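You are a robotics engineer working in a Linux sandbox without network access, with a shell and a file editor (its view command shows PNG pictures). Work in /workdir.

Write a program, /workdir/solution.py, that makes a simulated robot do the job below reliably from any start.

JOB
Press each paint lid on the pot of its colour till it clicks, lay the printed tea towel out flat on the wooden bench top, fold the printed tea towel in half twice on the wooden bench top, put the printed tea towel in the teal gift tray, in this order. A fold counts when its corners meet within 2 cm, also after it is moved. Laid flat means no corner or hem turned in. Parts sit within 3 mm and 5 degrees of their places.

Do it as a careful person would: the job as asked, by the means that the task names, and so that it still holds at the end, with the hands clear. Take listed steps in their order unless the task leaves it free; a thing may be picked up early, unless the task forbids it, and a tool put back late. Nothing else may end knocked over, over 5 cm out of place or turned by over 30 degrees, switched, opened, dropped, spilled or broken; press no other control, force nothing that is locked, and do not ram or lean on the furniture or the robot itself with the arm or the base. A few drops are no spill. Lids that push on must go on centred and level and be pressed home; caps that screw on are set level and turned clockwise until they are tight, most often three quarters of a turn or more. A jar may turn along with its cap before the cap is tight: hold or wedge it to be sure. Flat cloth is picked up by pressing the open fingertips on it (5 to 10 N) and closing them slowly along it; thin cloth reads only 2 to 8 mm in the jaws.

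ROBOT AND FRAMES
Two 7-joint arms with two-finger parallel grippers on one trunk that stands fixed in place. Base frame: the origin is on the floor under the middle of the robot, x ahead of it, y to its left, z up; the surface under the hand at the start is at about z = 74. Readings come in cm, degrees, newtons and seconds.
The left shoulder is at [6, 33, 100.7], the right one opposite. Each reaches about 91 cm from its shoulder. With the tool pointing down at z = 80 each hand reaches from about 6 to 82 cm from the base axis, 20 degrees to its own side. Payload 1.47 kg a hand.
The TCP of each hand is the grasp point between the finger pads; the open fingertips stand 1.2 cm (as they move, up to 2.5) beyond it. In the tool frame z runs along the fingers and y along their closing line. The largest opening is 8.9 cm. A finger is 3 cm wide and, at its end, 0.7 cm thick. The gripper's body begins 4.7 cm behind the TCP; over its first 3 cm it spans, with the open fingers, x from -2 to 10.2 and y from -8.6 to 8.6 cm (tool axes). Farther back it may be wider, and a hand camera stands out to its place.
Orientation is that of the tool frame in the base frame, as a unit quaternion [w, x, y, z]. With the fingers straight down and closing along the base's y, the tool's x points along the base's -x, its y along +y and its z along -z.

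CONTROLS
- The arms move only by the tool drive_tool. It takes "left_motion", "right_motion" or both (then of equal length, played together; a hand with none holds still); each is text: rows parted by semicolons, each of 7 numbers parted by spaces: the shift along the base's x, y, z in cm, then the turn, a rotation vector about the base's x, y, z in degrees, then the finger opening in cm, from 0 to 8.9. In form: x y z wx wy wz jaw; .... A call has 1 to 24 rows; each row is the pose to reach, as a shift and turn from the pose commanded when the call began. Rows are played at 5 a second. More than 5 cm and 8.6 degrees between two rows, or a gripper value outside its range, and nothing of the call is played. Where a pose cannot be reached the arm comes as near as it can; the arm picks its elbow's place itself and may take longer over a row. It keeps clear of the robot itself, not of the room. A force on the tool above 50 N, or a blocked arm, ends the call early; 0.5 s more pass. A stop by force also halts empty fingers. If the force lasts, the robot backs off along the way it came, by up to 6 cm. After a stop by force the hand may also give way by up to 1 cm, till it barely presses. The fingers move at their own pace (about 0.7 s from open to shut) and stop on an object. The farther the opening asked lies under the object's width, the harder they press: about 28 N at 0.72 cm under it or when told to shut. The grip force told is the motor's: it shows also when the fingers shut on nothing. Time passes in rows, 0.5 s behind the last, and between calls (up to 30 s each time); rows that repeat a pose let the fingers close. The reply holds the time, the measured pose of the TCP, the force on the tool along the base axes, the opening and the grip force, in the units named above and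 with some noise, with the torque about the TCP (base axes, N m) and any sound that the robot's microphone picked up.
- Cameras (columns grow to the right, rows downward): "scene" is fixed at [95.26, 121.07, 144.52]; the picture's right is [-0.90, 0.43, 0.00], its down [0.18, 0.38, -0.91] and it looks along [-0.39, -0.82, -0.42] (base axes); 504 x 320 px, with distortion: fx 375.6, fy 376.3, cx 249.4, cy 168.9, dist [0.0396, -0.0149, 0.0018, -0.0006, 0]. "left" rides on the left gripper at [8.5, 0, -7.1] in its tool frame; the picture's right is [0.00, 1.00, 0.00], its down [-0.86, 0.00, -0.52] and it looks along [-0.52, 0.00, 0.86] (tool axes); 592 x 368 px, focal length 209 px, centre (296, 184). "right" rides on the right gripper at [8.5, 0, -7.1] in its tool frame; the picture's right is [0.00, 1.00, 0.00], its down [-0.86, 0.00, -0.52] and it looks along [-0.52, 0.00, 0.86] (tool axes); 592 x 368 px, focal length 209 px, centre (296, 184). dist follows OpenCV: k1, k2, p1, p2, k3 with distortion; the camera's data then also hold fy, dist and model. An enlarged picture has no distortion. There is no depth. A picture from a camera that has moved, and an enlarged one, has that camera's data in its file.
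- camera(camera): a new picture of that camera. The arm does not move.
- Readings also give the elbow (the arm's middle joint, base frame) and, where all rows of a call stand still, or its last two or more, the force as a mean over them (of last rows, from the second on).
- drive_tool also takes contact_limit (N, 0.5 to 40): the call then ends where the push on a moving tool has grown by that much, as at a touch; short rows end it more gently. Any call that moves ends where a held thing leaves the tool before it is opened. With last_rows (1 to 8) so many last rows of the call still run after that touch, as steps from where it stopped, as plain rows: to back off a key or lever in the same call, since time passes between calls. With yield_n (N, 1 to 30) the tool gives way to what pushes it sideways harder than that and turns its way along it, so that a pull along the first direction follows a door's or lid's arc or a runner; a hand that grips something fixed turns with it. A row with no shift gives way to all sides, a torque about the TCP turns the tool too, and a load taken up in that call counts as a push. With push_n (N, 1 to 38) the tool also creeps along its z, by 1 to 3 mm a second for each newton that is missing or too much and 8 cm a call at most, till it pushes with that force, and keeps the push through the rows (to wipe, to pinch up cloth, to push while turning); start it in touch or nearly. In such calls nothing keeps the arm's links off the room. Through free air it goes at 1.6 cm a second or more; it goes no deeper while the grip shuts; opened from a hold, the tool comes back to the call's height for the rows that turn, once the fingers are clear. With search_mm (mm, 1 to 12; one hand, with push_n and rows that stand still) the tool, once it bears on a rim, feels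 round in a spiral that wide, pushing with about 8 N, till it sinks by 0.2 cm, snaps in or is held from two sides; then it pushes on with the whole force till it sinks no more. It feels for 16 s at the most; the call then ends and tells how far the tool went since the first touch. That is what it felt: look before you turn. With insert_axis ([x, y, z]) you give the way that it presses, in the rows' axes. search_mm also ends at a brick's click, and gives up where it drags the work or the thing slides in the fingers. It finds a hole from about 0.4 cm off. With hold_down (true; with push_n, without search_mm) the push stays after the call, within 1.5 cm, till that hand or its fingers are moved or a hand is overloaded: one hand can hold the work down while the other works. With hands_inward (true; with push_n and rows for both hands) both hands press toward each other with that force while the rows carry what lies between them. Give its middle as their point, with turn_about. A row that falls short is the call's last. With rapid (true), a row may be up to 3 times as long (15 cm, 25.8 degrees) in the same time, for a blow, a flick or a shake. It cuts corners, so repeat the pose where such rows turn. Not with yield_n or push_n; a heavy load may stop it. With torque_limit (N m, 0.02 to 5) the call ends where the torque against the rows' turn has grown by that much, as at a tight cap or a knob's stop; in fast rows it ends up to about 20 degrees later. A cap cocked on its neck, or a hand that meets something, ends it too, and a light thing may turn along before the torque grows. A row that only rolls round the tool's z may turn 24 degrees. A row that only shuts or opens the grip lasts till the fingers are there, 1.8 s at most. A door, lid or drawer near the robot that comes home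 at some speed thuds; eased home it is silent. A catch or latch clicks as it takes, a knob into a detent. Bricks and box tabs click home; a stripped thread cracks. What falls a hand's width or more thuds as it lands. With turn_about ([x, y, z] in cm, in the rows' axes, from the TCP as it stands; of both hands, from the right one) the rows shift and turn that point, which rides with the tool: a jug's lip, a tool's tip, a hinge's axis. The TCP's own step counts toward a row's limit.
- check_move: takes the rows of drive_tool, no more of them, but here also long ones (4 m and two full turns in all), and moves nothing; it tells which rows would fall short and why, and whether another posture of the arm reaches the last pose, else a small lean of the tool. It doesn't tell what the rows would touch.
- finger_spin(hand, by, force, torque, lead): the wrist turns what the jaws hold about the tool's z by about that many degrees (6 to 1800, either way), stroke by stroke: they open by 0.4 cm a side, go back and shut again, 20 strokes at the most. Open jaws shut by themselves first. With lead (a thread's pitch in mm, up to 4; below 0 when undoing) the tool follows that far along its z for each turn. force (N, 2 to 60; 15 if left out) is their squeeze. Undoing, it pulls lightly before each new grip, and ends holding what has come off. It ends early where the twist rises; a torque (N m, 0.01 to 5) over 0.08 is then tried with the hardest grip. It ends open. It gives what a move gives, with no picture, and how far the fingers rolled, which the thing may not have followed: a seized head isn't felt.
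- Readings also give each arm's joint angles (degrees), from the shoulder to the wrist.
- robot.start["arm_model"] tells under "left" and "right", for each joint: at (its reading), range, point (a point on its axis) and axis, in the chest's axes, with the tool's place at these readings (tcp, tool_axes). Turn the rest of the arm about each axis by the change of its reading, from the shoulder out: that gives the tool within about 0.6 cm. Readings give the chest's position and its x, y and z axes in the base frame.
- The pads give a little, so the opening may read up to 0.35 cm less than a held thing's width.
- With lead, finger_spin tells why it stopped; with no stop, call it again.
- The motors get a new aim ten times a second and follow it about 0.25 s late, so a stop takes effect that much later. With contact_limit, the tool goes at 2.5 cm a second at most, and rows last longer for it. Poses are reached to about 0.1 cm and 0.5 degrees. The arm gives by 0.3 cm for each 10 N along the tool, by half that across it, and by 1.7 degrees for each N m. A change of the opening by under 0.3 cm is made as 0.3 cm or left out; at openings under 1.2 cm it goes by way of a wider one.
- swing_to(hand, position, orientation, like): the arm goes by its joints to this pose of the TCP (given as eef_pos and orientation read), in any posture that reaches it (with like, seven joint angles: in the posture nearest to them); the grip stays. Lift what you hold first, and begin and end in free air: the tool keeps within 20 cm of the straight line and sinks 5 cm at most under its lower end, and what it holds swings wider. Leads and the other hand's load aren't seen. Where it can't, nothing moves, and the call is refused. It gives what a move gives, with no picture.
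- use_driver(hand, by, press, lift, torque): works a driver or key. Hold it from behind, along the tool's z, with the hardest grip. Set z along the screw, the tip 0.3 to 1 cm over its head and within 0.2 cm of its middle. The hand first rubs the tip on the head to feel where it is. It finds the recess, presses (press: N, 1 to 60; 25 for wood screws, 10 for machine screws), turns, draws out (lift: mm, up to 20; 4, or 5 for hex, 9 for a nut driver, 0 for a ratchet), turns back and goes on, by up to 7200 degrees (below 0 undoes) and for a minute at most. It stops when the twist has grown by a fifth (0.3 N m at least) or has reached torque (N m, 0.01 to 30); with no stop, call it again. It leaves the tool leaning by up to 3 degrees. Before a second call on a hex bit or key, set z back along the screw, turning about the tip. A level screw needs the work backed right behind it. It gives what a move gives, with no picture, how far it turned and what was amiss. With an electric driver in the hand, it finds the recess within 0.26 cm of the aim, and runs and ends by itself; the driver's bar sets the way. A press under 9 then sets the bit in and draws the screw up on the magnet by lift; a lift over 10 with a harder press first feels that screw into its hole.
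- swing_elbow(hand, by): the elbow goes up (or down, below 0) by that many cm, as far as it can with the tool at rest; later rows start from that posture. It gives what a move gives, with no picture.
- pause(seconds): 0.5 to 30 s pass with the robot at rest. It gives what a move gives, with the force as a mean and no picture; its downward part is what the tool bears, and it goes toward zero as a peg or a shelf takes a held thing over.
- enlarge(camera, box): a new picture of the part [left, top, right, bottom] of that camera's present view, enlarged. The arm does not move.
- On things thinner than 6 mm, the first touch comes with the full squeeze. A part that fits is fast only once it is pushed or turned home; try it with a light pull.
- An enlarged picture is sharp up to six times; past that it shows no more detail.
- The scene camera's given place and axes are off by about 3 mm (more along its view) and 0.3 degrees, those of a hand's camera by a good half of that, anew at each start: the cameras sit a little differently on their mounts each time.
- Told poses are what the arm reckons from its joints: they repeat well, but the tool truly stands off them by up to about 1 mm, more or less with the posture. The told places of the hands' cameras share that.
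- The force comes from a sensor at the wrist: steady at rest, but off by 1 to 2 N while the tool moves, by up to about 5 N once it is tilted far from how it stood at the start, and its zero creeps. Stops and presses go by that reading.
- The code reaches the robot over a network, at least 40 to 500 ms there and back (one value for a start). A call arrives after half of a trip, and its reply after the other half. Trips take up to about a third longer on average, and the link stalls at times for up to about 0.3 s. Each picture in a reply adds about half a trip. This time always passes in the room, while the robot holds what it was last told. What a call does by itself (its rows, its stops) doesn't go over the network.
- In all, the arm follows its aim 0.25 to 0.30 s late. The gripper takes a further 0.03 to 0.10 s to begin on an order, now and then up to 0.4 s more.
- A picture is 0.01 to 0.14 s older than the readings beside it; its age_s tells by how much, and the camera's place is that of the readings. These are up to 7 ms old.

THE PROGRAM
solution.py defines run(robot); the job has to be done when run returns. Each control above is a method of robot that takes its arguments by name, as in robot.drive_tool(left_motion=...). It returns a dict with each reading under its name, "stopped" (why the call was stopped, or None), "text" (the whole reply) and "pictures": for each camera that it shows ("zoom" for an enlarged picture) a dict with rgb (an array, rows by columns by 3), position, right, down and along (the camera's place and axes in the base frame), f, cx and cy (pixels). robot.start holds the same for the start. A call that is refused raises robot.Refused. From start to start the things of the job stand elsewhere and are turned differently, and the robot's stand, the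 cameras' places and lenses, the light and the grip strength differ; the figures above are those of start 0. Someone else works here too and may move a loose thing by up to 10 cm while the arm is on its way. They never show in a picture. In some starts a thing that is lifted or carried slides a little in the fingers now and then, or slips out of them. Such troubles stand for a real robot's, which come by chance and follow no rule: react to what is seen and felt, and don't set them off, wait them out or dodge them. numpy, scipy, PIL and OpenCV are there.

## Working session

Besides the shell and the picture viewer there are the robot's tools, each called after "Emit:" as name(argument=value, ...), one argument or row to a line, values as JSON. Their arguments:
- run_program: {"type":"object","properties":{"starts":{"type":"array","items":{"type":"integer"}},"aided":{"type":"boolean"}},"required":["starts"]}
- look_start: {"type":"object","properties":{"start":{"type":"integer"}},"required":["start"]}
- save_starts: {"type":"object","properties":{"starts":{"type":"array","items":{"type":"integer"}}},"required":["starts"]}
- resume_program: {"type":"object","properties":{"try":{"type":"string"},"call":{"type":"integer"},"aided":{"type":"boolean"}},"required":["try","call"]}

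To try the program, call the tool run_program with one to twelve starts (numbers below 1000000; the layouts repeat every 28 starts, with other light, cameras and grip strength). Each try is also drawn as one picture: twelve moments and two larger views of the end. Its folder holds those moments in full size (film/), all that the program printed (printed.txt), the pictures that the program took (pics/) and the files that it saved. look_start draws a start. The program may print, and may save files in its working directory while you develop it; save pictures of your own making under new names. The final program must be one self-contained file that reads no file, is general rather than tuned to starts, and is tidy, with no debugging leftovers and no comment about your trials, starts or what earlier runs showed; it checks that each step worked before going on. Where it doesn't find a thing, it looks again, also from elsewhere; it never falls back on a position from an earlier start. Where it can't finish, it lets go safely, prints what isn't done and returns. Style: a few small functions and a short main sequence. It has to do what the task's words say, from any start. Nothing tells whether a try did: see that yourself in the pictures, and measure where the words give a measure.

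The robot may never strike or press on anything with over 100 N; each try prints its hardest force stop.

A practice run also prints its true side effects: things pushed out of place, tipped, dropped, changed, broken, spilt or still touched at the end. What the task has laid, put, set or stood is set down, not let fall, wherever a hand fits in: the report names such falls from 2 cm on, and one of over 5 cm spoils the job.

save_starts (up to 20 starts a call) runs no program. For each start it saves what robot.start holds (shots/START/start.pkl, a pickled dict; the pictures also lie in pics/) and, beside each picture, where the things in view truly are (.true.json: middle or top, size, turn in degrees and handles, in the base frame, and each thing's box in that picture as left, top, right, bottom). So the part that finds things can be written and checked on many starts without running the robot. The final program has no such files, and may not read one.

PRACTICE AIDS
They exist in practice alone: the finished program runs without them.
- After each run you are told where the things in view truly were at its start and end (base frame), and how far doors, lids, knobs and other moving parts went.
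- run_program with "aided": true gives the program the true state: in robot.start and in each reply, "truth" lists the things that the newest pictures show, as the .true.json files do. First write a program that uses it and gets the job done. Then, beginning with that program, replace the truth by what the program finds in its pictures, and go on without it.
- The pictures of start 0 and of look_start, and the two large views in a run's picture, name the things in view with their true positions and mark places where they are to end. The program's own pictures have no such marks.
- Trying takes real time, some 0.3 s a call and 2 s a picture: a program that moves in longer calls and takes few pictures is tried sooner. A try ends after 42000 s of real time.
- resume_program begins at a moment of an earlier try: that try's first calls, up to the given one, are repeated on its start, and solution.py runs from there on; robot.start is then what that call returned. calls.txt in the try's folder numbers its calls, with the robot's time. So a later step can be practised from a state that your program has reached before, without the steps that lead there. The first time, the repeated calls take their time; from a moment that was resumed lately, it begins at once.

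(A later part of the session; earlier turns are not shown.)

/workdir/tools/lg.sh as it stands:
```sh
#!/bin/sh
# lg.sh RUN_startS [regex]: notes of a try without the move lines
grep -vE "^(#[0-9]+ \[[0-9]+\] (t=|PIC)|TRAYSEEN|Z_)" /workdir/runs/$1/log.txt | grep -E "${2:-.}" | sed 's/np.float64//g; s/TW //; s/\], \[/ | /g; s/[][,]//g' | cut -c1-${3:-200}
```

Emit:
run_program(
  starts=[328,332,333,335,337,340,343,349,356,360,361,363],
  aided=true,
)

```text
start 328: the program ran to its end; ended at 227 s after 130 calls; force stops 0; side effects: none; picture: runs/037_start328/film.png
truly, at the start (base frame, cm): red paint lid middle [38.6, -46.7, 75.5], turned 157.0 degrees; yellow paint lid middle [27.2, -64.2, 74.6], turned 158.0 degrees; green paint lid middle [45.4, -44.8, 75.3], turned 11.0 degrees; blue paint lid middle [43.3, -54.0, 75.5], turned 9.0 degrees; orange paint lid middle [26.3, -47.2, 75.3], turned -168.0 degrees; black paint lid middle [23.5, -57.1, 74.6], turned -3.0 degrees; printed tea towel middle [62.5, 30.0, 76.0], its own corners [[67.8, 36.0, 74.1], [60.4, 36.1, 74.1], [64.1, 31.7, 74.8], [66.2, 35.6, 75.3]], 21% lying open; wooden bench top top [62.3, -12.8, 74.0], turned 90.0 degrees; towel tray top [34.6, 30.4, 74.4], turned -91.0 degrees; lid board middle [36.3, -49.8, 74.4], turned -90.0 degrees; teal gift tray middle [34.6, 30.4, 75.7], turned -91.0 degrees; paint set middle [55.3, -48.8, 76.1], turned -90.0 degrees
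truly, at the end (base frame, cm): red paint lid middle [38.6, -46.7, 75.5], turned 157.0 degrees; yellow paint lid middle [27.2, -64.2, 74.6], turned 158.0 degrees; green paint lid middle [45.4, -44.8, 75.3], turned 11.0 degrees; blue paint lid middle [43.3, -54.0, 75.5], turned 9.0 degrees; orange paint lid middle [26.3, -47.2, 75.3], turned -168.0 degrees; black paint lid middle [23.5, -57.1, 74.6], turned -3.0 degrees; printed tea towel middle [47.0, -2.7, 74.5], its own corners [[60.7, -10.8, 75.4], [56.1, -1.6, 74.9], [55.9, -11.9, 74.6], [59.7, -11.1, 75.8]], 29% lying open; wooden bench top top [62.3, -12.8, 74.0], turned 90.0 degrees; towel tray top [34.6, 30.4, 74.4], turned -91.0 degrees; teal gift tray middle [34.6, 30.4, 75.7], turned -91.0 degrees; lid board middle [36.3, -49.8, 74.4], turned -90.0 degrees; paint set middle [55.3, -48.8, 76.1], turned -90.0 degrees

start 332: the program ran to its end; ended at 347 s after 214 calls; force stops 0; side effects: none; picture: runs/037_start332/film.png
truly, at the start (base frame, cm): red paint lid middle [43.4, -45.1, 75.5], turned -151.0 degrees; yellow paint lid middle [27.1, -66.1, 74.6], turned 152.0 degrees; green paint lid middle [30.4, -48.8, 75.5], turned 130.0 degrees; blue paint lid middle [49.6, -63.5, 74.6], turned -60.0 degrees; orange paint lid middle [27.2, -42.2, 75.1], turned -1.0 degrees; black paint lid middle [36.3, -62.8, 74.6], turned -109.0 degrees; printed tea towel middle [63.2, 34.3, 76.0], its own corners [[67.9, 40.7, 74.1], [60.5, 40.2, 74.1], [64.6, 36.1, 74.8], [66.4, 40.2, 75.3]], 21% lying open; wooden bench top top [62.3, -12.8, 74.0], turned 90.0 degrees; paint set middle [55.3, -48.8, 76.1], turned -90.0 degrees; lid board middle [37.6, -48.7, 74.4], turned -86.0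 degrees; teal gift tray middle [35.1, 28.4, 75.7], turned -92.0 degrees
truly, at the end (base frame, cm): red paint lid middle [43.4, -45.1, 75.5], turned -151.0 degrees; yellow paint lid middle [27.1, -66.1, 74.6], turned 152.0 degrees; green paint lid middle [30.4, -48.8, 75.5], turned 130.0 degrees; blue paint lid middle [49.6, -63.5, 74.6], turned -60.0 degrees; orange paint lid middle [27.2, -42.2, 75.1], turned -1.0 degrees; black paint lid middle [36.3, -62.8, 74.6], turned -109.0 degrees; printed tea towel middle [36.6, 24.8, 75.5], its own corners [[50.1, 20.2, 74.1], [50.3, 22.8, 74.1], [42.2, 39.1, 74.6], [42.0, 39.2, 74.7]], 30% lying open; wooden bench top top [62.3, -12.8, 74.0], turned 90.0 degrees; towel tray top [35.1, 28.5, 74.4], turned -92.0 degrees; teal gift tray middle [35.1, 28.5, 75.7], turned -92.0 degrees; lid board middle [37.6, -48.7, 74.4], turned -86.0 degrees; paint set middle [55.3, -48.8, 76.1], turned -90.0 degrees

start 333: the program ran to its end; ended at 374 s after 178 calls; force stops 0; side effects: none; picture: runs/037_start333/film.png
truly, at the start (base frame, cm): red paint lid middle [54.8, -43.3, 75.5], turned -3.0 degrees; yellow paint lid middle [40.5, -25.8, 74.6], turned -162.0 degrees; green paint lid middle [47.1, -43.0, 75.5], turned 147.0 degrees; blue paint lid middle [49.2, -54.5, 74.6], turned -170.0 degrees; orange paint lid middle [41.4, -56.8, 74.6], turned 84.0 degrees; black paint lid middle [40.8, -46.7, 75.3], turned 82.0 degrees; printed tea towel middle [76.2, 46.7, 76.0], its own corners [[81.1, 53.1, 74.1], [73.6, 52.7, 74.1], [77.7, 48.5, 74.8], [79.5, 52.5, 75.3]], 21% lying open; wooden bench top top [72.3, -2.8, 74.0], turned 90.0 degrees; towel tray top [44.9, 37.5, 74.4], turned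 -88.0 degrees; lid board middle [46.3, -39.8, 74.4], turned -90.0 degrees; teal gift tray middle [44.9, 37.5, 75.7], turned -88.0 degrees; paint set middle [65.3, -38.8, 76.1], turned -90.0 degrees
truly, at the end (base frame, cm): red paint lid middle [54.8, -43.3, 75.5], turned -3.0 degrees; yellow paint lid middle [40.5, -25.8, 74.6], turned -162.0 degrees; green paint lid middle [47.1, -43.0, 75.5], turned 147.0 degrees; blue paint lid middle [49.2, -54.5, 74.6], turned -170.0 degrees; orange paint lid middle [41.4, -56.8, 74.6], turned 84.0 degrees; black paint lid middle [40.8, -46.7, 75.3], turned 82.0 degrees; printed tea towel middle [46.6, -5.5, 75.3], its own corners [[32.9, -24.6, 74.9], [45.4, -8.0, 75.0], [37.3, 11.9, 75.3], [54.0, 7.8, 74.1]], 29% lying open; wooden bench top top [72.3, -2.8, 74.0], turned 90.0 degrees; towel tray top [44.9, 37.5, 74.4], turned -88.0 degrees; teal gift tray middle [44.9, 37.5, 75.7], turned -88.0 degrees

start 335: the program ran to its end; ended at 273 s after 175 calls; force stops 0; side effects: none; picture: runs/037_start335/film.png
truly, at the start (base frame, cm): red paint lid middle [34.8, -36.2, 74.6], turned -83.0 degrees; yellow paint lid middle [43.3, -57.4, 75.2], turned -153.0 degrees; green paint lid middle [36.7, -56.8, 75.1], turned 102.0 degrees; blue paint lid middle [52.8, -54.6, 75.5], turned 87.0 degrees; orange paint lid middle [52.1, -45.6, 75.5], turned 80.0 degrees; black paint lid middle [66.6, -63.4, 74.6], turned 56.0 degrees; printed tea towel middle [75.0, 35.4, 76.0], its own corners [[80.6, 41.1, 74.1], [73.2, 41.6, 74.1], [76.7, 36.9, 74.8], [79.0, 40.8, 75.2]], 21% lying open; wooden bench top top [72.3, -12.8, 74.0], turned 90.0 degrees; towel tray top [45.1, 26.6, 74.4],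 turned -93.0 degrees; teal gift tray middle [45.1, 26.6, 75.7], turned -93.0 degrees; lid board middle [46.3, -49.8, 74.4], turned -90.0 degrees; paint set middle [65.3, -48.8, 76.1], turned -90.0 degrees
truly, at the end (base frame, cm): red paint lid middle [34.8, -36.2, 74.6], turned -83.0 degrees; yellow paint lid middle [43.3, -57.4, 75.2], turned -153.0 degrees; green paint lid middle [36.7, -56.8, 75.1], turned 102.0 degrees; blue paint lid middle [52.8, -54.6, 75.5], turned 87.0 degrees; orange paint lid middle [52.1, -45.6, 75.5], turned 80.0 degrees; black paint lid middle [66.6, -63.4, 74.6], turned 56.0 degrees; printed tea towel middle [44.2, 26.6, 75.0], its own corners [[52.7, 38.7, 74.6], [51.6, 38.0, 75.1], [52.3, 38.4, 74.9], [51.3, 38.2, 74.7]], 25% lying open; wooden bench top top [72.3, -12.8, 74.0], turned 90.0 degrees; towel tray top [45.1, 26.6, 74.4], turned -93.0 degrees; teal gift tray middle [45.1, 26.6, 75.7], turned -93.0 degrees; lid board middle [46.3, -49.8, 74.4], turned -90.0 degrees; paint set middle [65.3, -48.8, 76.1], turned -90.0 degrees

start 337: the program ran to its end; ended at 255 s after 133 calls; force stops 0; side effects: none; picture: runs/037_start337/film.png
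truly, at the start (base frame, cm): red paint lid middle [42.4, -52.3, 75.5], turned -168.0 degrees; yellow paint lid middle [56.9, -65.4, 74.6], turned -110.0 degrees; green paint lid middle [33.5, -46.1, 74.6], turned -35.0 degrees; blue paint lid middle [44.1, -61.1, 74.6], turned 162.0 degrees; orange paint lid middle [50.0, -47.0, 75.5], turned 10.0 degrees; black paint lid middle [43.1, -36.4, 74.6], turned -105.0 degrees; printed tea towel middle [77.2, 37.0, 76.0], its own corners [[81.7, 43.6, 74.1], [74.3, 42.7, 74.1], [78.6, 38.8, 74.8], [80.2, 42.9, 75.3]], 21% lying open; wooden bench top top [72.3, -12.8, 74.0], turned 90.0 degrees; towel tray top [44.8, 27.6, 74.4], turned -88.0 degrees; teal gift tray middle [44.8, 27.6, 75.7], turned -88.0 degrees; lid board middle [46.3, -49.8, 74.4], turned -90.0 degrees; paint set middle [65.3, -48.8, 76.1], turned -90.0 degrees
truly, at the end (base frame, cm): red paint lid middle [42.4, -52.3, 75.5], turned -168.0 degrees; yellow paint lid middle [56.9, -65.4, 74.6], turned -110.0 degrees; green paint lid middle [33.5, -46.1, 74.6], turned -35.0 degrees; blue paint lid middle [44.1, -61.1, 74.6], turned 162.0 degrees; orange paint lid middle [50.0, -47.0, 75.5], turned 10.0 degrees; black paint lid middle [43.1, -36.4, 74.6], turned -105.0 degrees; printed tea towel middle [52.5, -3.8, 74.7], its own corners [[66.4, -9.9, 74.1], [61.8, -0.8, 74.8], [60.6, -6.3, 79.1], [65.4, -9.9, 74.6]], 25% lying open; wooden bench top top [72.3, -12.8, 74.0], turned 90.0 degrees; teal gift tray middle [44.8, 27.6, 75.7], turned -88.0 degrees; lid board middle [46.3, -49.8, 74.4], turned -90.0 degrees; paint set middle [65.3, -48.8, 76.1], turned -90.0 degrees

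start 340: the program ran to its end; ended at 217 s after 131 calls; force stops 0; side effects: none; picture: runs/037_start340/film.png
truly, at the start (base frame, cm): red paint lid middle [57.3, -68.1, 74.6], turned 81.0 degrees; yellow paint lid middle [45.7, -68.9, 74.6], turned -160.0 degrees; green paint lid middle [34.9, -58.0, 75.5], turned 90.0 degrees; blue paint lid middle [51.5, -39.7, 74.6], turned -115.0 degrees; orange paint lid middle [50.6, -51.9, 75.5], turned 167.0 degrees; black paint lid middle [41.9, -59.1, 75.5], turned -94.0 degrees; printed tea towel middle [67.7, 31.5, 76.0], its own corners [[72.5, 37.9, 74.1], [65.1, 37.4, 74.1], [69.2, 33.1, 74.7], [71.0, 37.3, 75.3]], 21% lying open; wooden bench top top [67.3, -17.8, 74.0], turned 90.0 degrees; towel tray top [40.8, 24.3, 74.4], turned -94.0 degrees; lid board middle [41.3, -54.8, 74.4], turned -90.0 degrees; paint set middle [60.3, -53.8, 76.1], turned -90.0 degrees; teal gift tray middle [40.8, 24.3, 75.7], turned -94.0 degrees
truly, at the end (base frame, cm): red paint lid middle [57.3, -68.1, 74.6], turned 81.0 degrees; yellow paint lid middle [45.7, -68.9, 74.6], turned -160.0 degrees; green paint lid middle [34.9, -58.0, 75.5], turned 90.0 degrees; blue paint lid middle [51.5, -39.7, 74.6], turned -115.0 degrees; orange paint lid middle [50.6, -51.9, 75.5], turned 167.0 degrees; black paint lid middle [41.9, -59.1, 75.5], turned -94.0 degrees; printed tea towel middle [47.4, -4.2, 74.6], its own corners [[61.3, -13.0, 74.8], [55.9, -1.2, 74.6], [55.8, -1.0, 75.8], [60.5, -13.3, 74.7]], 28% lying open; wooden bench top top [67.3, -17.8, 74.0], turned 90.0 degrees; towel tray top [40.8, 24.3, 74.4], turned -94.0 degrees; teal gift tray middle [40.8, 24.3, 75.7], turned -94.0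 degrees; lid board middle [41.3, -54.8, 74.4], turned -90.0 degrees

start 343: the program ran to its end; ended at 358 s after 219 calls; force stops 0; side effects: none; picture: runs/037_start343/film.png
truly, at the start (base frame, cm): red paint lid middle [56.6, -78.6, 74.6], turned 113.0 degrees; yellow paint lid middle [36.4, -53.1, 74.6], turned 44.0 degrees; green paint lid middle [43.4, -80.9, 74.6], turned 101.0 degrees; blue paint lid middle [45.4, -61.9, 75.5], turned 69.0 degrees; orange paint lid middle [35.4, -60.8, 75.5], turned 28.0 degrees; black paint lid middle [30.9, -71.1, 75.1], turned 18.0 degrees; printed tea towel middle [69.6, 17.8, 76.0], its own corners [[73.3, 24.9, 74.1], [66.0, 23.2, 74.1], [70.7, 19.8, 74.8], [71.8, 24.1, 75.3]], 21% lying open; wooden bench top top [67.3, -27.8, 74.0], turned 90.0 degrees; towel tray top [42.1, 11.2, 74.4], turned -91.0 degrees; teal gift tray middle [42.1, 11.2, 75.7], turned -91.0 degrees; lid board middle [41.3, -64.8, 74.4], turned -90.0 degrees
truly, at the end (base frame, cm): red paint lid middle [56.6, -78.6, 74.6], turned 113.0 degrees; yellow paint lid middle [36.4, -53.1, 74.6], turned 44.0 degrees; green paint lid middle [43.4, -80.9, 74.6], turned 101.0 degrees; blue paint lid middle [45.4, -61.9, 75.5], turned 69.0 degrees; orange paint lid middle [35.4, -60.8, 75.5], turned 28.0 degrees; black paint lid middle [30.9, -71.1, 75.1], turned 18.0 degrees; printed tea towel middle [45.3, 8.3, 75.6], its own corners [[62.4, -5.4, 74.1], [33.3, 0.3, 76.1], [33.4, 0.0, 74.6], [33.3, 0.9, 75.7]], 33% lying open; wooden bench top top [67.3, -27.8, 74.0], turned 90.0 degrees; towel tray top [42.1, 11.2, 74.4], turned -91.0 degrees; teal gift tray middle [42.1, 11.2, 75.7], turned -91.0 degrees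; lid board middle [41.3, -64.8, 74.4], turned -90.0 degrees; paint set middle [60.3, -63.8, 76.1], turned -90.0 degrees

start 349: the program ran to its end; ended at 231 s after 129 calls; force stops 0; side effects: none; picture: runs/037_start349/film.png
truly, at the start (base frame, cm): red paint lid middle [44.7, -54.8, 74.6], turned -45.0 degrees; yellow paint lid middle [22.2, -28.8, 74.6], turned -169.0 degrees; green paint lid middle [29.9, -46.0, 75.5], turned -41.0 degrees; blue paint lid middle [31.4, -27.4, 74.6], turned 94.0 degrees; orange paint lid middle [29.6, -53.0, 74.6], turned 85.0 degrees; black paint lid middle [32.6, -37.2, 75.5], turned -173.0 degrees; printed tea towel middle [63.6, 40.9, 76.0], its own corners [[66.8, 48.2, 74.1], [59.8, 46.1, 74.1], [64.6, 43.0, 74.8], [65.5, 47.3, 75.3]], 21% lying open; wooden bench top top [62.3, -2.8, 74.0], turned 90.0 degrees; towel tray top [36.1, 39.4, 74.4], turned -94.0 degrees; lid board middle [36.3, -39.8, 74.4], turned -90.0 degrees; teal gift tray middle [36.1, 39.4, 75.7], turned -94.0 degrees; paint set middle [55.3, -38.8, 76.1], turned -90.0 degrees
truly, at the end (base frame, cm): red paint lid middle [44.7, -54.8, 74.6], turned -45.0 degrees; yellow paint lid middle [22.2, -28.8, 74.6], turned -169.0 degrees; green paint lid middle [29.9, -46.0, 75.5], turned -41.0 degrees; blue paint lid middle [31.4, -27.4, 74.6], turned 94.0 degrees; orange paint lid middle [29.6, -53.0, 74.6], turned 85.0 degrees; black paint lid middle [32.6, -37.2, 75.5], turned -173.0 degrees; printed tea towel middle [48.7, -3.4, 74.6], its own corners [[62.5, -11.2, 74.5], [54.1, -7.7, 76.7], [56.4, -11.3, 74.4], [60.0, -10.6, 75.9]], 27% lying open; wooden bench top top [62.3, -2.8, 74.0], turned 90.0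 degrees; towel tray top [36.1, 39.4, 74.4], turned -94.0 degrees; lid board middle [36.3, -39.8, 74.4], turned -90.0 degrees; paint set middle [55.3, -38.8, 76.1], turned -90.0 degrees; teal gift tray middle [36.1, 39.4, 75.7], turned -94.0 degrees

start 356: the program ran to its end; ended at 277 s after 178 calls; force stops 0; side effects: none; picture: runs/037_start356/film.png
truly, at the start (base frame, cm): red paint lid middle [38.6, -46.7, 75.5], turned 157.0 degrees; yellow paint lid middle [27.2, -64.2, 74.6], turned 158.0 degrees; green paint lid middle [45.4, -44.8, 75.3], turned 11.0 degrees; blue paint lid middle [43.3, -54.0, 75.5], turned 9.0 degrees; orange paint lid middle [26.3, -47.2, 75.3], turned -168.0 degrees; black paint lid middle [23.5, -57.1, 74.6], turned -3.0 degrees; printed tea towel middle [62.5, 30.0, 76.0], its own corners [[67.8, 36.0, 74.1], [60.4, 36.1, 74.1], [64.1, 31.7, 74.8], [66.2, 35.6, 75.3]], 21% lying open; wooden bench top top [62.3, -12.8, 74.0], turned 90.0 degrees; towel tray top [34.6, 30.4, 74.4], turned -91.0 degrees; teal gift tray middle [34.6, 30.4, 75.7], turned -91.0 degrees; lid board middle [36.3, -49.8, 74.4], turned -90.0 degrees; paint set middle [55.3, -48.8, 76.1], turned -90.0 degrees
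truly, at the end (base frame, cm): red paint lid middle [38.6, -46.7, 75.5], turned 157.0 degrees; yellow paint lid middle [27.2, -64.2, 74.6], turned 158.0 degrees; green paint lid middle [45.4, -44.8, 75.3], turned 11.0 degrees; blue paint lid middle [43.3, -54.0, 75.5], turned 9.0 degrees; orange paint lid middle [26.3, -47.2, 75.3], turned -168.0 degrees; black paint lid middle [23.5, -57.1, 74.6], turned -3.0 degrees; printed tea towel middle [37.5, 28.0, 75.6], its own corners [[53.0, 13.9, 75.3], [25.0, 20.5, 76.0], [24.8, 19.5, 75.5], [25.6, 20.2, 75.6]], 33% lying open; wooden bench top top [62.3, -12.8, 74.0], turned 90.0 degrees; towel tray top [34.6, 30.4, 74.4], turned -91.0 degrees; teal gift tray middle [34.6, 30.4, 75.7], turned -91.0 degrees

start 360: the program ran to its end; ended at 353 s after 223 calls; force stops 0; side effects: none; picture: runs/037_start360/film.png
truly, at the start (base frame, cm): red paint lid middle [43.4, -45.1, 75.5], turned -151.0 degrees; yellow paint lid middle [27.1, -66.1, 74.6], turned 152.0 degrees; green paint lid middle [30.4, -48.8, 75.5], turned 130.0 degrees; blue paint lid middle [49.6, -63.5, 74.6], turned -60.0 degrees; orange paint lid middle [27.2, -42.2, 75.1], turned -1.0 degrees; black paint lid middle [36.3, -62.8, 74.6], turned -109.0 degrees; printed tea towel middle [63.2, 34.3, 76.0], its own corners [[67.9, 40.7, 74.1], [60.5, 40.2, 74.1], [64.6, 36.1, 74.8], [66.4, 40.2, 75.3]], 21% lying open; wooden bench top top [62.3, -12.8, 74.0], turned 90.0 degrees; towel tray top [35.1, 28.4, 74.4], turned -92.0 degrees; teal gift tray middle [35.1, 28.4, 75.7], turned -92.0 degrees; lid board middle [37.6, -48.7, 74.4], turned -86.0 degrees; paint set middle [55.3, -48.8, 76.1], turned -90.0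 degrees
truly, at the end (base frame, cm): red paint lid middle [43.4, -45.1, 75.5], turned -151.0 degrees; yellow paint lid middle [27.1, -66.1, 74.6], turned 152.0 degrees; green paint lid middle [30.4, -48.8, 75.5], turned 130.0 degrees; blue paint lid middle [49.6, -63.5, 74.6], turned -60.0 degrees; orange paint lid middle [27.2, -42.2, 75.1], turned -1.0 degrees; black paint lid middle [36.3, -62.8, 74.6], turned -109.0 degrees; printed tea towel middle [34.5, 27.4, 75.0], its own corners [[41.2, 39.4, 76.2], [46.1, 34.9, 75.5], [43.6, 39.2, 74.9], [42.8, 39.0, 75.9]], 27% lying open; wooden bench top top [62.3, -12.8, 74.0], turned 90.0 degrees; towel tray top [35.1, 28.5, 74.4], turned -92.0 degrees; teal gift tray middle [35.1, 28.5, 75.7], turned -92.0 degrees; lid board middle [37.6, -48.7, 74.4], turned -86.0 degrees; paint set middle [55.3, -48.8, 76.1], turned -90.0 degrees

start 361: the program ran to its end; ended at 379 s after 182 calls; force stops 0; side effects: none; picture: runs/037_start361/film.png
truly, at the start (base frame, cm): red paint lid middle [54.8, -43.3, 75.5], turned -3.0 degrees; yellow paint lid middle [40.5, -25.8, 74.6], turned -162.0 degrees; green paint lid middle [47.1, -43.0, 75.5], turned 147.0 degrees; blue paint lid middle [49.2, -54.5, 74.6], turned -170.0 degrees; orange paint lid middle [41.4, -56.8, 74.6], turned 84.0 degrees; black paint lid middle [40.8, -46.7, 75.3], turned 82.0 degrees; printed tea towel middle [76.2, 46.7, 76.0], its own corners [[81.1, 53.1, 74.1], [73.6, 52.7, 74.1], [77.7, 48.5, 74.8], [79.5, 52.5, 75.3]], 21% lying open; wooden bench top top [72.3, -2.8, 74.0], turned 90.0 degrees; towel tray top [44.9, 37.5, 74.4], turned -88.0 degrees; lid board middle [46.3, -39.8, 74.4], turned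 -90.0 degrees; teal gift tray middle [44.9, 37.5, 75.7], turned -88.0 degrees; paint set middle [65.3, -38.8, 76.1], turned -90.0 degrees
truly, at the end (base frame, cm): red paint lid middle [54.8, -43.3, 75.5], turned -3.0 degrees; yellow paint lid middle [40.5, -25.8, 74.6], turned -162.0 degrees; green paint lid middle [47.1, -43.0, 75.5], turned 147.0 degrees; blue paint lid middle [49.2, -54.5, 74.6], turned -170.0 degrees; orange paint lid middle [41.4, -56.8, 74.6], turned 84.0 degrees; black paint lid middle [40.8, -46.7, 75.3], turned 82.0 degrees; printed tea towel middle [63.4, -6.1, 74.6], its own corners [[83.8, 13.5, 74.5], [78.9, -15.2, 74.1], [42.9, -10.0, 74.1], [37.0, 1.0, 76.0]], 64% lying open; wooden bench top top [72.3, -2.8, 74.0], turned 90.0 degrees; towel tray top [44.9, 37.5, 74.4], turned -88.0 degrees; lid board middle [46.3, -39.8, 74.4], turned -90.0 degrees; paint set middle [65.3, -38.8, 76.1], turned -90.0 degrees; teal gift tray middle [44.9, 37.5, 75.7], turned -88.0 degrees

start 363: the program ran to its end; ended at 278 s after 172 calls; force stops 0; side effects: none; picture: runs/037_start363/film.png
truly, at the start (base frame, cm): red paint lid middle [34.8, -36.2, 74.6], turned -83.0 degrees; yellow paint lid middle [43.3, -57.4, 75.2], turned -153.0 degrees; green paint lid middle [36.7, -56.8, 75.1], turned 102.0 degrees; blue paint lid middle [52.8, -54.6, 75.5], turned 87.0 degrees; orange paint lid middle [52.1, -45.6, 75.5], turned 80.0 degrees; black paint lid middle [66.6, -63.4, 74.6], turned 56.0 degrees; printed tea towel middle [75.0, 35.4, 76.0], its own corners [[80.6, 41.1, 74.1], [73.2, 41.6, 74.1], [76.7, 36.9, 74.8], [79.0, 40.8, 75.2]], 21% lying open; wooden bench top top [72.3, -12.8, 74.0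], turned 90.0 degrees; towel tray top [45.1, 26.6, 74.4], turned -93.0 degrees; teal gift tray middle [45.1, 26.6, 75.7], turned -93.0 degrees; lid board middle [46.3, -49.8, 74.4], turned -90.0 degrees
truly, at the end (base frame, cm): red paint lid middle [34.8, -36.2, 74.6], turned -83.0 degrees; yellow paint lid middle [43.3, -57.4, 75.2], turned -153.0 degrees; green paint lid middle [36.7, -56.8, 75.1], turned 102.0 degrees; blue paint lid middle [52.8, -54.6, 75.5], turned 87.0 degrees; orange paint lid middle [52.1, -45.6, 75.5], turned 80.0 degrees; black paint lid middle [66.6, -63.4, 74.6], turned 56.0 degrees; printed tea towel middle [44.9, 27.0, 75.0], its own corners [[53.4, 37.8, 74.6], [51.6, 39.9, 74.9], [53.5, 40.2, 74.5], [52.3, 36.7, 74.9]], 28% lying open; wooden bench top top [72.3, -12.8, 74.0], turned 90.0 degrees; towel tray top [45.1, 26.6, 74.4], turned -93.0 degrees; teal gift tray middle [45.1, 26.6, 75.7], turned -93.0 degrees; lid board middle [46.3, -49.8, 74.4], turned -90.0 degrees; paint set middle [65.3, -48.8, 76.1], turned -90.0 degrees
```

```bash
cd /workdir; for s in 328 332 333 335 337 340 343 349 356 360 361 363; do echo "== $s"; tools/lg.sh 037_start$s "SETBACK|ENDS [24]|SHUT|BEHIND|HELD|LAID|FOLDED|^END|Error" 215 | awk '/LAID/{n++} n>0 || /SETBACK|Error/'; done
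```

```text
== 328
LAID (57.9 -26.8 1.4) (56.1 8.2 1.1) (56.0 7.9 1.2) (57.0 -27.0 1.7) xy 35.2 xyz 35.2 open 0.51 top 1.7
FOLDED 25.74 37.87 905.44 (57.9 -26.8 1.4) (56.1 8.2 1.1) (56.0 7.9 1.2) (57.0 -27.0 1.7) xy 35.2 xyz 35.2 open 0.51 top 1.7
ENDS 2 0 56.25 7.91 32.0 8.37 (57.9 -26.8 1.4) (56.1 8.2 1.1) (56.0 7.9 1.2) (57.0 -27.0 1.7) xy 35.2 xyz 35.2 open 0.51 top 1.7
SHUT 53.76 5.81 74.3 (57.1 -26.6 1.4) (54.2 7.8 1.8) (53.8 7.5 2.7) (56.0 -26.8 1.8) xy 34.6 xyz 34.6 open 0.49 top 2.7
BEHIND 0.0
HELD True 0.33 0.33 52.89 0.16 79.7 34.45 -0.7 79.7 (57.0 -26.6 1.4) (51.4 1.7 7.3) (51.7 1.2 8.3) (56.0 -26.9 1.7) xy 29.0 xyz 29.5 open 0.4 top 8.3
SETBACK the towel is not to be seen 'finish' 'fold_across' 'turn_over' 'ends_below' 'ends' 'corner' 'points'
== 332
SETBACK the fingers did not get the corner 'take_ear'
LAID (57.2 6.1 0.7) (58.4 -28.1 0.4) (58.1 -28.0 0.3) (57.6 5.7 0.9) xy 34.2 xyz 34.2 open 0.51 top 1.7
FOLDED 25.68 37.44 894.16 (57.2 6.1 0.7) (58.4 -28.1 0.4) (58.1 -28.0 0.3) (57.6 5.7 0.9) xy 34.2 xyz 34.2 open 0.51 top 1.7
ENDS 2 0 57.79 5.76 33.14 6.06 (57.2 6.1 0.7) (58.4 -28.1 0.4) (58.1 -28.0 0.3) (57.6 5.7 0.9) xy 34.2 xyz 34.2 open 0.51 top 1.7
SHUT 55.4 3.72 74.17 (55.2 6.7 1.7) (57.7 -28.0 0.4) (57.5 -27.9 0.3) (55.6 5.2 1.3) xy 34.8 xyz 34.8 open 0.48 top 2.9
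BEHIND 0.0
HELD True 0.28 0.35 54.55 -1.99 79.82 35.58 -2.94 79.85 (52.1 -0.4 7.3) (57.8 -28.0 0.5) (57.6 -27.9 0.3) (53.4 -1.0 7.0) xy 28.2 xyz 29.0 open 0.4 top 8.8
LAID (60.7 -9.0 0.9) (60.8 -8.2 0.4) (60.6 -8.1 0.2) (59.2 -9.3 0.7) xy 1.9 xyz 2.0 open 0.26 top 2.5
FOLDED 26.68 18.23 452.44 (60.7 -9.0 0.9) (60.8 -8.2 0.4) (60.6 -8.1 0.2) (59.2 -9.3 0.7) xy 1.9 xyz 2.0 open 0.26 top 2.5
ENDS 4 0 58.22 7.91 33.58 2.57 (60.7 -9.0 0.9) (60.8 -8.2 0.4) (60.6 -8.1 0.2) (59.2 -9.3 0.7) xy 1.9 xyz 2.0 open 0.26 top 2.5
SHUT 55.75 5.53 74.44 (60.6 -9.3 0.7) (60.8 -8.5 0.3) (60.5 -8.2 0.2) (59.1 -8.9 0.8) xy 1.7 xyz 1.8 open 0.24 top 3.4
HELD True 0.21 0.45 54.68 6.94 79.58 36.8 2.53 79.91 (60.1 -6.6 0.6) (60.2 -5.8 0.3) (59.9 -5.3 0.1) (58.9 -5.5 1.0) xy 1.6 xyz 1.7 open 0.21 top 8.3
LAID (50.1 20.2 0.1) (50.3 22.8 0.1) (42.2 39.1 0.6) (42.0 39.2 0.7) xy 20.7 xyz 20.7 open 0.3 top 5.4
END (50.1 20.2 0.1) (50.3 22.8 0.1) (42.2 39.1 0.6) (42.0 39.2 0.7) xy 20.7 xyz 20.7 open 0.3 top 5.4
== 333
SETBACK the fingers did not get the corner 'take_ear'
SETBACK the fingers did not get the corner 'take_ear'
SETBACK the fingers did not get the corner 'take_ear'
SETBACK the fingers did not get the corner 'take_ear'
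    raise TimeoutError("late")
TimeoutError: late
== 335
LAID (62.6 -29.8 0.9) (60.0 4.9 1.0) (59.9 4.7 1.1) (61.9 -29.7 1.4) xy 34.8 xyz 34.8 open 0.51 top 1.7
FOLDED 25.39 37.06 875.32 (62.6 -29.8 0.9) (60.0 4.9 1.0) (59.9 4.7 1.1) (61.9 -29.7 1.4) xy 34.8 xyz 34.8 open 0.51 top 1.7
ENDS 2 0 59.82 4.61 36.17 4.43 (62.6 -29.8 0.9) (60.0 4.9 1.0) (59.9 4.7 1.1) (61.9 -29.7 1.4) xy 34.8 xyz 34.8 open 0.51 top 1.7
SHUT 57.47 2.55 74.23 (62.0 -29.7 1.0) (57.7 4.7 1.5) (58.0 4.3 2.7) (61.2 -29.5 1.5) xy 34.7 xyz 34.7 open 0.48 top 2.7
BEHIND 0.0
HELD True 0.24 0.31 56.58 -3.22 79.7 38.7 -4.29 79.84 (62.0 -29.6 1.1) (55.0 -1.7 7.1) (55.3 -2.2 8.5) (61.2 -29.5 1.5) xy 28.8 xyz 29.4 open 0.4 top 8.5
LAID (67.5 -9.5 0.4) (65.2 -10.7 0.6) (67.1 -9.1 0.8) (67.0 -9.5 0.7) xy 2.6 xyz 2.6 open 0.26 top 3.3
FOLDED 25.5 18.1 430.8 (67.5 -9.5 0.4) (65.2 -10.7 0.6) (67.1 -9.1 0.8) (67.0 -9.5 0.7) xy 2.6 xyz 2.6 open 0.26 top 3.3
ENDS 4 0 64.59 6.87 40.49 2.11 (67.5 -9.5 0.4) (65.2 -10.7 0.6) (67.1 -9.1 0.8) (67.0 -9.5 0.7) xy 2.6 xyz 2.6 open 0.26 top 3.3
SHUT 62.13 4.88 74.32 (67.8 -8.8 0.5) (66.3 -9.3 0.7) (67.5 -7.7 0.8) (67.3 -8.2 0.7) xy 2.0 xyz 2.0 open 0.23 top 2.6
HELD True 0.41 0.37 61.14 5.68 79.67 43.72 1.98 79.82 (67.5 -6.7 0.2) (66.1 -6.3 0.7) (67.2 -5.5 0.8) (67.0 -5.8 0.6) xy 1.5 xyz 1.5 open 0.21 top 7.7
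LAID (52.7 38.7 0.6) (51.6 38.0 1.1) (52.3 38.4 0.9) (51.3 38.2 0.7) xy 1.5 xyz 1.5 open 0.25 top 3.7
END (52.7 38.7 0.6) (51.6 38.0 1.1) (52.3 38.4 0.9) (51.3 38.2 0.7) xy 1.5 xyz 1.5 open 0.25 top 3.7
== 337
LAID (63.6 -29.4 0.1) (59.8 5.2 1.2) (59.3 4.5 1.4) (62.6 -29.2 0.6) xy 34.8 xyz 34.8 open 0.51 top 1.7
FOLDED 25.14 37.47 884.96 (63.6 -29.4 0.1) (59.8 5.2 1.2) (59.3 4.5 1.4) (62.6 -29.2 0.6) xy 34.8 xyz 34.8 open 0.51 top 1.7
ENDS 2 0 60.01 4.71 35.9 4.32 (63.6 -29.4 0.1) (59.8 5.2 1.2) (59.3 4.5 1.4) (62.6 -29.2 0.6) xy 34.8 xyz 34.8 open 0.51 top 1.7
SHUT 57.57 2.35 74.29 (63.5 -28.3 0.1) (57.7 4.2 1.9) (57.6 3.6 1.7) (62.4 -28.2 0.6) xy 33.0 xyz 33.1 open 0.48 top 2.1
BEHIND 0.0
HELD True 0.28 0.31 57.04 -2.95 79.65 38.45 -4.51 79.72 (63.7 -27.6 0.1) (55.6 -1.7 7.3) (56.2 -2.3 7.1) (62.7 -27.5 0.6) xy 27.1 xyz 28.1 open 0.39 top 7.5
SETBACK the towel is not to be seen 'finish' 'fold_across' 'turn_over' 'ends_below' 'ends' 'corner' 'points'
== 340
LAID (59.0 -32.4 0.8) (57.3 2.7 0.6) (56.9 2.2 0.5) (58.4 -32.6 0.7) xy 35.3 xyz 35.3 open 0.51 top 1.7
FOLDED 25.38 37.17 890.92 (59.0 -32.4 0.8) (57.3 2.7 0.6) (56.9 2.2 0.5) (58.4 -32.6 0.7) xy 35.3 xyz 35.3 open 0.51 top 1.7
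ENDS 2 0 57.59 2.23 32.53 2.55 (59.0 -32.4 0.8) (57.3 2.7 0.6) (56.9 2.2 0.5) (58.4 -32.6 0.7) xy 35.3 xyz 35.3 open 0.51 top 1.7
SHUT 52.72 -1.02 74.2 (58.4 -32.3 0.9) (54.9 0.4 1.7) (53.7 -1.0 4.1) (57.6 -32.5 0.7) xy 33.0 xyz 33.0 open 0.47 top 4.1
BEHIND 0.0
HELD True 0.32 0.24 52.28 -6.25 79.73 34.06 -6.42 79.81 (58.4 -32.3 0.8) (54.8 -5.2 7.1) (53.2 -6.2 9.4) (57.6 -32.5 0.7) xy 27.4 xyz 28.2 open 0.4 top 9.4
SETBACK the towel is not to be seen 'finish' 'fold_across' 'turn_over' 'ends_below' 'ends' 'corner' 'points'
== 343
SETBACK the fingers did not get the corner 'take_ear'
LAID (59.1 -44.4 0.1) (54.8 -11.1 1.2) (54.1 -10.9 1.6) (57.6 -44.7 2.5) xy 34.0 xyz 34.0 open 0.51 top 2.5
FOLDED 25.78 37.78 908.2 (59.1 -44.4 0.1) (54.8 -11.1 1.2) (54.1 -10.9 1.6) (57.6 -44.7 2.5) xy 34.0 xyz 34.0 open 0.51 top 2.5
ENDS 2 0 54.93 -11.31 30.51 -11.97 (59.1 -44.4 0.1) (54.8 -11.1 1.2) (54.1 -10.9 1.6) (57.6 -44.7 2.5) xy 34.0 xyz 34.0 open 0.51 top 2.5
SHUT 52.6 -13.54 74.25 (58.4 -44.3 0.1) (53.0 -11.5 1.9) (52.8 -11.5 2.9) (56.8 -44.5 2.5) xy 33.3 xyz 33.4 open 0.47 top 2.9
BEHIND 0.0
HELD True 0.25 0.36 51.86 -19.13 79.49 33.29 -20.7 80.01 (58.4 -44.1 0.1) (50.3 -17.8 7.2) (50.3 -17.9 8.1) (57.0 -44.1 2.4) xy 27.5 xyz 28.6 open 0.4 top 8.5
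LAID (63.3 -21.4 0.1) (62.1 -22.4 0.7) (63.9 -21.8 0.3) (63.1 -21.3 0.4) xy 1.9 xyz 1.9 open 0.26 top 2.8
FOLDED 26.34 18.34 451.84 (63.3 -21.4 0.1) (62.1 -22.4 0.7) (63.9 -21.8 0.3) (63.1 -21.3 0.4) xy 1.9 xyz 1.9 open 0.26 top 2.8
ENDS 4 0 40.93 -29.14 64.12 -21.51 (63.3 -21.4 0.1) (62.1 -22.4 0.7) (63.9 -21.8 0.3) (63.1 -21.3 0.4) xy 1.9 xyz 1.9 open 0.26 top 2.8
SHUT 60.67 -20.18 74.6 (61.6 -21.8 0.5) (61.4 -22.3 1.7) (61.6 -22.4 1.8) (61.4 -21.5 0.8) xy 0.9 xyz 1.4 open 0.24 top 3.1
BEHIND 0.06
HELD False 0.32 0.4 40.19 -18.08 79.66 57.62 -14.02 79.57 (58.3 -15.5 5.5) (58.2 -16.3 6.6) (58.5 -16.4 6.9) (58.2 -15.4 5.9) xy 1.0 xyz 1.7 open 0.22 top 8.8
ENDS 4 0.4 41.01 -29.03 63.74 -22.17 (62.7 -22.5 0.1) (62.5 -22.8 1.0) (63.8 -22.4 0.5) (62.5 -22.3 0.6) xy 1.4 xyz 1.4 open 0.25 top 3.1
SHUT 60.1 -21.06 74.56 (61.2 -22.6 0.1) (60.6 -22.5 2.7) (61.1 -23.1 0.8) (60.6 -22.6 1.8) xy 0.8 xyz 2.7 open 0.23 top 3.2
BEHIND 0.0
HELD True 0.51 0.55 40.79 -17.49 79.51 56.99 -14.51 79.52 (58.6 -15.4 5.4) (57.3 -16.1 7.6) (57.9 -16.6 5.8) (57.4 -16.2 6.7) xy 1.5 xyz 2.6 open 0.22 top 8.4
LAID (62.4 -5.4 0.1) (33.3 0.3 2.1) (33.4 0.0 0.6) (33.3 0.9 1.7) xy 29.8 xyz 29.8 open 0.33 top 4.4
END (62.4 -5.4 0.1) (33.3 0.3 2.1) (33.4 0.0 0.6) (33.3 0.9 1.7) xy 29.8 xyz 29.8 open 0.33 top 4.4
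== 349
LAID (59.9 -19.0 0.4) (57.8 15.6 0.9) (56.8 15.6 0.5) (57.6 -18.4 1.9) xy 34.7 xyz 34.7 open 0.51 top 1.9
FOLDED 25.5 37.08 896.56 (59.9 -19.0 0.4) (57.8 15.6 0.9) (56.8 15.6 0.5) (57.6 -18.4 1.9) xy 34.7 xyz 34.7 open 0.51 top 1.9
ENDS 2 0 57.8 15.23 33.66 15.64 (59.9 -19.0 0.4) (57.8 15.6 0.9) (56.8 15.6 0.5) (57.6 -18.4 1.9) xy 34.7 xyz 34.7 open 0.51 top 1.9
SHUT 55.42 13.16 74.2 (59.4 -18.9 0.5) (55.6 15.4 1.6) (55.5 15.3 1.6) (57.0 -18.2 1.9) xy 34.5 xyz 34.5 open 0.48 top 1.9
BEHIND 0.0
HELD True 0.32 0.43 54.51 7.5 79.81 36.16 6.62 79.74 (59.5 -18.8 0.4) (52.9 9.0 7.3) (53.0 8.8 7.2) (57.0 -18.2 1.9) xy 28.6 xyz 29.4 open 0.39 top 7.3
SETBACK the towel is not to be seen 'finish' 'fold_across' 'turn_over' 'ends_below' 'ends' 'corner' 'points'
== 356
LAID (58.5 -25.9 1.2) (55.4 8.5 1.0) (55.1 8.3 1.0) (57.5 -26.3 1.7) xy 34.9 xyz 34.9 open 0.51 top 1.7
FOLDED 25.71 37.57 901.52 (58.5 -25.9 1.2) (55.4 8.5 1.0) (55.1 8.3 1.0) (57.5 -26.3 1.7) xy 34.9 xyz 34.9 open 0.51 top 1.7
ENDS 2 0 55.49 8.14 31.1 7.78 (58.5 -25.9 1.2) (55.4 8.5 1.0) (55.1 8.3 1.0) (57.5 -26.3 1.7) xy 34.9 xyz 34.9 open 0.51 top 1.7
SHUT 53.24 6.0 74.33 (57.6 -25.9 1.2) (53.6 8.2 1.9) (53.2 8.0 2.5) (56.5 -26.2 1.7) xy 34.5 xyz 34.5 open 0.48 top 2.8
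BEHIND 0.0
HELD True 0.32 0.35 52.23 0.26 79.64 33.85 -1.15 79.72 (57.5 -25.9 1.3) (50.7 1.7 7.4) (50.7 1.5 8.0) (56.5 -26.2 1.7) xy 28.5 xyz 29.1 open 0.4 top 8.3
LAID (62.2 -10.3 0.1) (61.0 -11.5 0.6) (62.1 -11.6 0.6) (61.7 -10.8 0.4) xy 1.7 xyz 1.8 open 0.27 top 3.0
FOLDED 25.97 18.94 467.64 (62.2 -10.3 0.1) (61.0 -11.5 0.6) (62.1 -11.6 0.6) (61.7 -10.8 0.4) xy 1.7 xyz 1.8 open 0.27 top 3.0
ENDS 4 0 39.34 -16.19 62.31 -11.21 (62.2 -10.3 0.1) (61.0 -11.5 0.6) (62.1 -11.6 0.6) (61.7 -10.8 0.4) xy 1.7 xyz 1.8 open 0.27 top 3.0
SHUT 59.08 -9.59 74.39 (59.8 -10.1 0.1) (59.5 -11.3 2.1) (59.5 -11.0 2.2) (59.5 -10.6 1.0) xy 1.2 xyz 2.4 open 0.24 top 3.1
BEHIND 0.03
HELD True 0.32 0.35 39.91 -4.93 79.83 56.7 -3.05 79.76 (60.7 -10.7 1.3) (57.0 -4.8 7.4) (57.0 -4.6 7.5) (57.0 -4.1 6.4) xy 7.6 xyz 9.5 open 0.27 top 8.0
LAID (53.0 13.9 1.3) (25.0 20.5 2.0) (24.8 19.5 1.5) (25.6 20.2 1.6) xy 28.8 xyz 28.8 open 0.33 top 4.6
END (53.0 13.9 1.3) (25.0 20.5 2.0) (24.8 19.5 1.5) (25.6 20.2 1.6) xy 28.8 xyz 28.8 open 0.33 top 4.6
== 360
SETBACK the fingers did not get the corner 'take_ear'
LAID (58.0 6.2 0.6) (56.5 -28.2 0.1) (55.4 -27.6 1.7) (56.7 6.5 1.0) xy 34.7 xyz 34.7 open 0.5 top 1.8
FOLDED 37.47 25.64 895.72 (58.0 6.2 0.6) (56.5 -28.2 0.1) (55.4 -27.6 1.7) (56.7 6.5 1.0) xy 34.7 xyz 34.7 open 0.5 top 1.8
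ENDS 2 0 58.08 6.7 33.63 7.73 (58.0 6.2 0.6) (56.5 -28.2 0.1) (55.4 -27.6 1.7) (56.7 6.5 1.0) xy 34.7 xyz 34.7 open 0.5 top 1.8
SHUT 53.16 3.49 74.2 (57.0 4.6 0.5) (55.9 -27.9 0.1) (55.1 -27.4 1.7) (57.0 4.3 1.3) xy 32.5 xyz 32.5 open 0.47 top 2.6
BEHIND 0.0
HELD True 0.51 0.29 52.46 -1.64 79.72 34.94 -1.13 79.76 (56.5 -1.0 5.7) (55.9 -27.9 0.1) (55.1 -27.4 1.7) (56.4 -1.3 6.6) xy 26.9 xyz 27.5 open 0.4 top 8.0
LAID (55.9 -11.5 1.9) (55.7 -13.0 0.1) (55.8 -12.7 0.5) (56.1 -13.0 1.6) xy 1.5 xyz 2.4 open 0.26 top 3.4
FOLDED 26.83 18.53 456.76 (55.9 -11.5 1.9) (55.7 -13.0 0.1) (55.8 -12.7 0.5) (56.1 -13.0 1.6) xy 1.5 xyz 2.4 open 0.26 top 3.4
ENDS 4 0 54.96 4.53 30.03 0.28 (55.9 -11.5 1.9) (55.7 -13.0 0.1) (55.8 -12.7 0.5) (56.1 -13.0 1.6) xy 1.5 xyz 2.4 open 0.26 top 3.4
SHUT 52.46 2.44 74.38 (55.9 -11.3 1.8) (55.5 -12.9 0.1) (55.6 -12.6 0.5) (56.0 -12.7 1.7) xy 1.6 xyz 2.4 open 0.24 top 3.0
HELD True 0.21 0.36 51.49 3.55 79.82 33.16 0.12 80.01 (55.1 -9.5 1.7) (54.6 -11.0 0.1) (54.8 -10.7 0.6) (55.2 -10.5 1.8) xy 1.6 xyz 2.2 open 0.23 top 8.1
LAID (41.2 39.4 2.2) (46.1 34.9 1.5) (43.6 39.2 0.9) (42.8 39.0 1.9) xy 6.7 xyz 6.7 open 0.27 top 4.0
END (41.2 39.4 2.2) (46.1 34.9 1.5) (43.6 39.2 0.9) (42.8 39.0 1.9) xy 6.7 xyz 6.7 open 0.27 top 4.0
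== 361
SETBACK no two opposite corners found 'take_diagonal'
SETBACK the edge is out of shape 'take_edge'
SETBACK the edge is out of shape 'take_edge'
SETBACK the edge is out of shape 'take_edge'
SETBACK the edge is out of shape 'take_edge'
UnboundLocalError: cannot access local variable 'scene' where it is not associated with a value
== 363
LAID (64.0 -29.2 1.5) (61.8 5.5 1.2) (61.1 5.0 1.7) (63.5 -29.6 1.8) xy 35.1 xyz 35.1 open 0.51 top 1.8
FOLDED 25.42 37.86 898.44 (64.0 -29.2 1.5) (61.8 5.5 1.2) (61.1 5.0 1.7) (63.5 -29.6 1.8) xy 35.1 xyz 35.1 open 0.51 top 1.8
ENDS 2 0 62.0 5.09 37.39 5.06 (64.0 -29.2 1.5) (61.8 5.5 1.2) (61.1 5.0 1.7) (63.5 -29.6 1.8) xy 35.1 xyz 35.1 open 0.51 top 1.8
SHUT 59.64 3.09 74.4 (63.4 -29.1 1.5) (60.0 5.2 2.1) (59.6 5.3 2.3) (62.8 -29.4 1.8) xy 34.8 xyz 34.9 open 0.48 top 2.9
BEHIND 0.0
HELD True 0.27 0.27 58.66 -2.76 79.45 39.97 -3.75 79.78 (63.3 -29.1 1.6) (57.1 -1.3 7.2) (57.1 -1.4 7.5) (62.8 -29.4 1.8) xy 28.7 xyz 29.2 open 0.4 top 8.2
LAID (68.1 -10.1 0.4) (66.1 -11.3 0.9) (67.6 -10.5 0.4) (67.9 -10.2 0.5) xy 2.3 xyz 2.4 open 0.26 top 3.5
FOLDED 26.24 19.3 447.88 (68.1 -10.1 0.4) (66.1 -11.3 0.9) (67.6 -10.5 0.4) (67.9 -10.2 0.5) xy 2.3 xyz 2.4 open 0.26 top 3.5
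ENDS 4 0 66.67 6.01 42.22 1.6 (68.1 -10.1 0.4) (66.1 -11.3 0.9) (67.6 -10.5 0.4) (67.9 -10.2 0.5) xy 2.3 xyz 2.4 open 0.26 top 3.5
SHUT 64.13 3.96 74.35 (68.1 -9.8 0.6) (67.0 -10.3 1.3) (67.7 -9.9 0.7) (67.9 -9.7 0.7) xy 1.2 xyz 1.4 open 0.24 top 3.7
HELD True 0.27 0.4 63.23 4.95 79.61 45.41 1.51 79.9 (67.9 -7.4 0.6) (67.2 -7.3 1.2) (67.6 -7.1 0.7) (67.8 -6.9 0.6) xy 0.7 xyz 0.9 open 0.22 top 7.6
LAID (53.4 37.8 0.6) (51.6 39.9 0.9) (53.5 40.2 0.5) (52.3 36.7 0.9) xy 3.7 xyz 3.7 open 0.28 top 3.5
END (53.4 37.8 0.6) (51.6 39.9 0.9) (53.5 40.2 0.5) (52.3 36.7 0.9) xy 3.7 xyz 3.7 open 0.28 top 3.5
```

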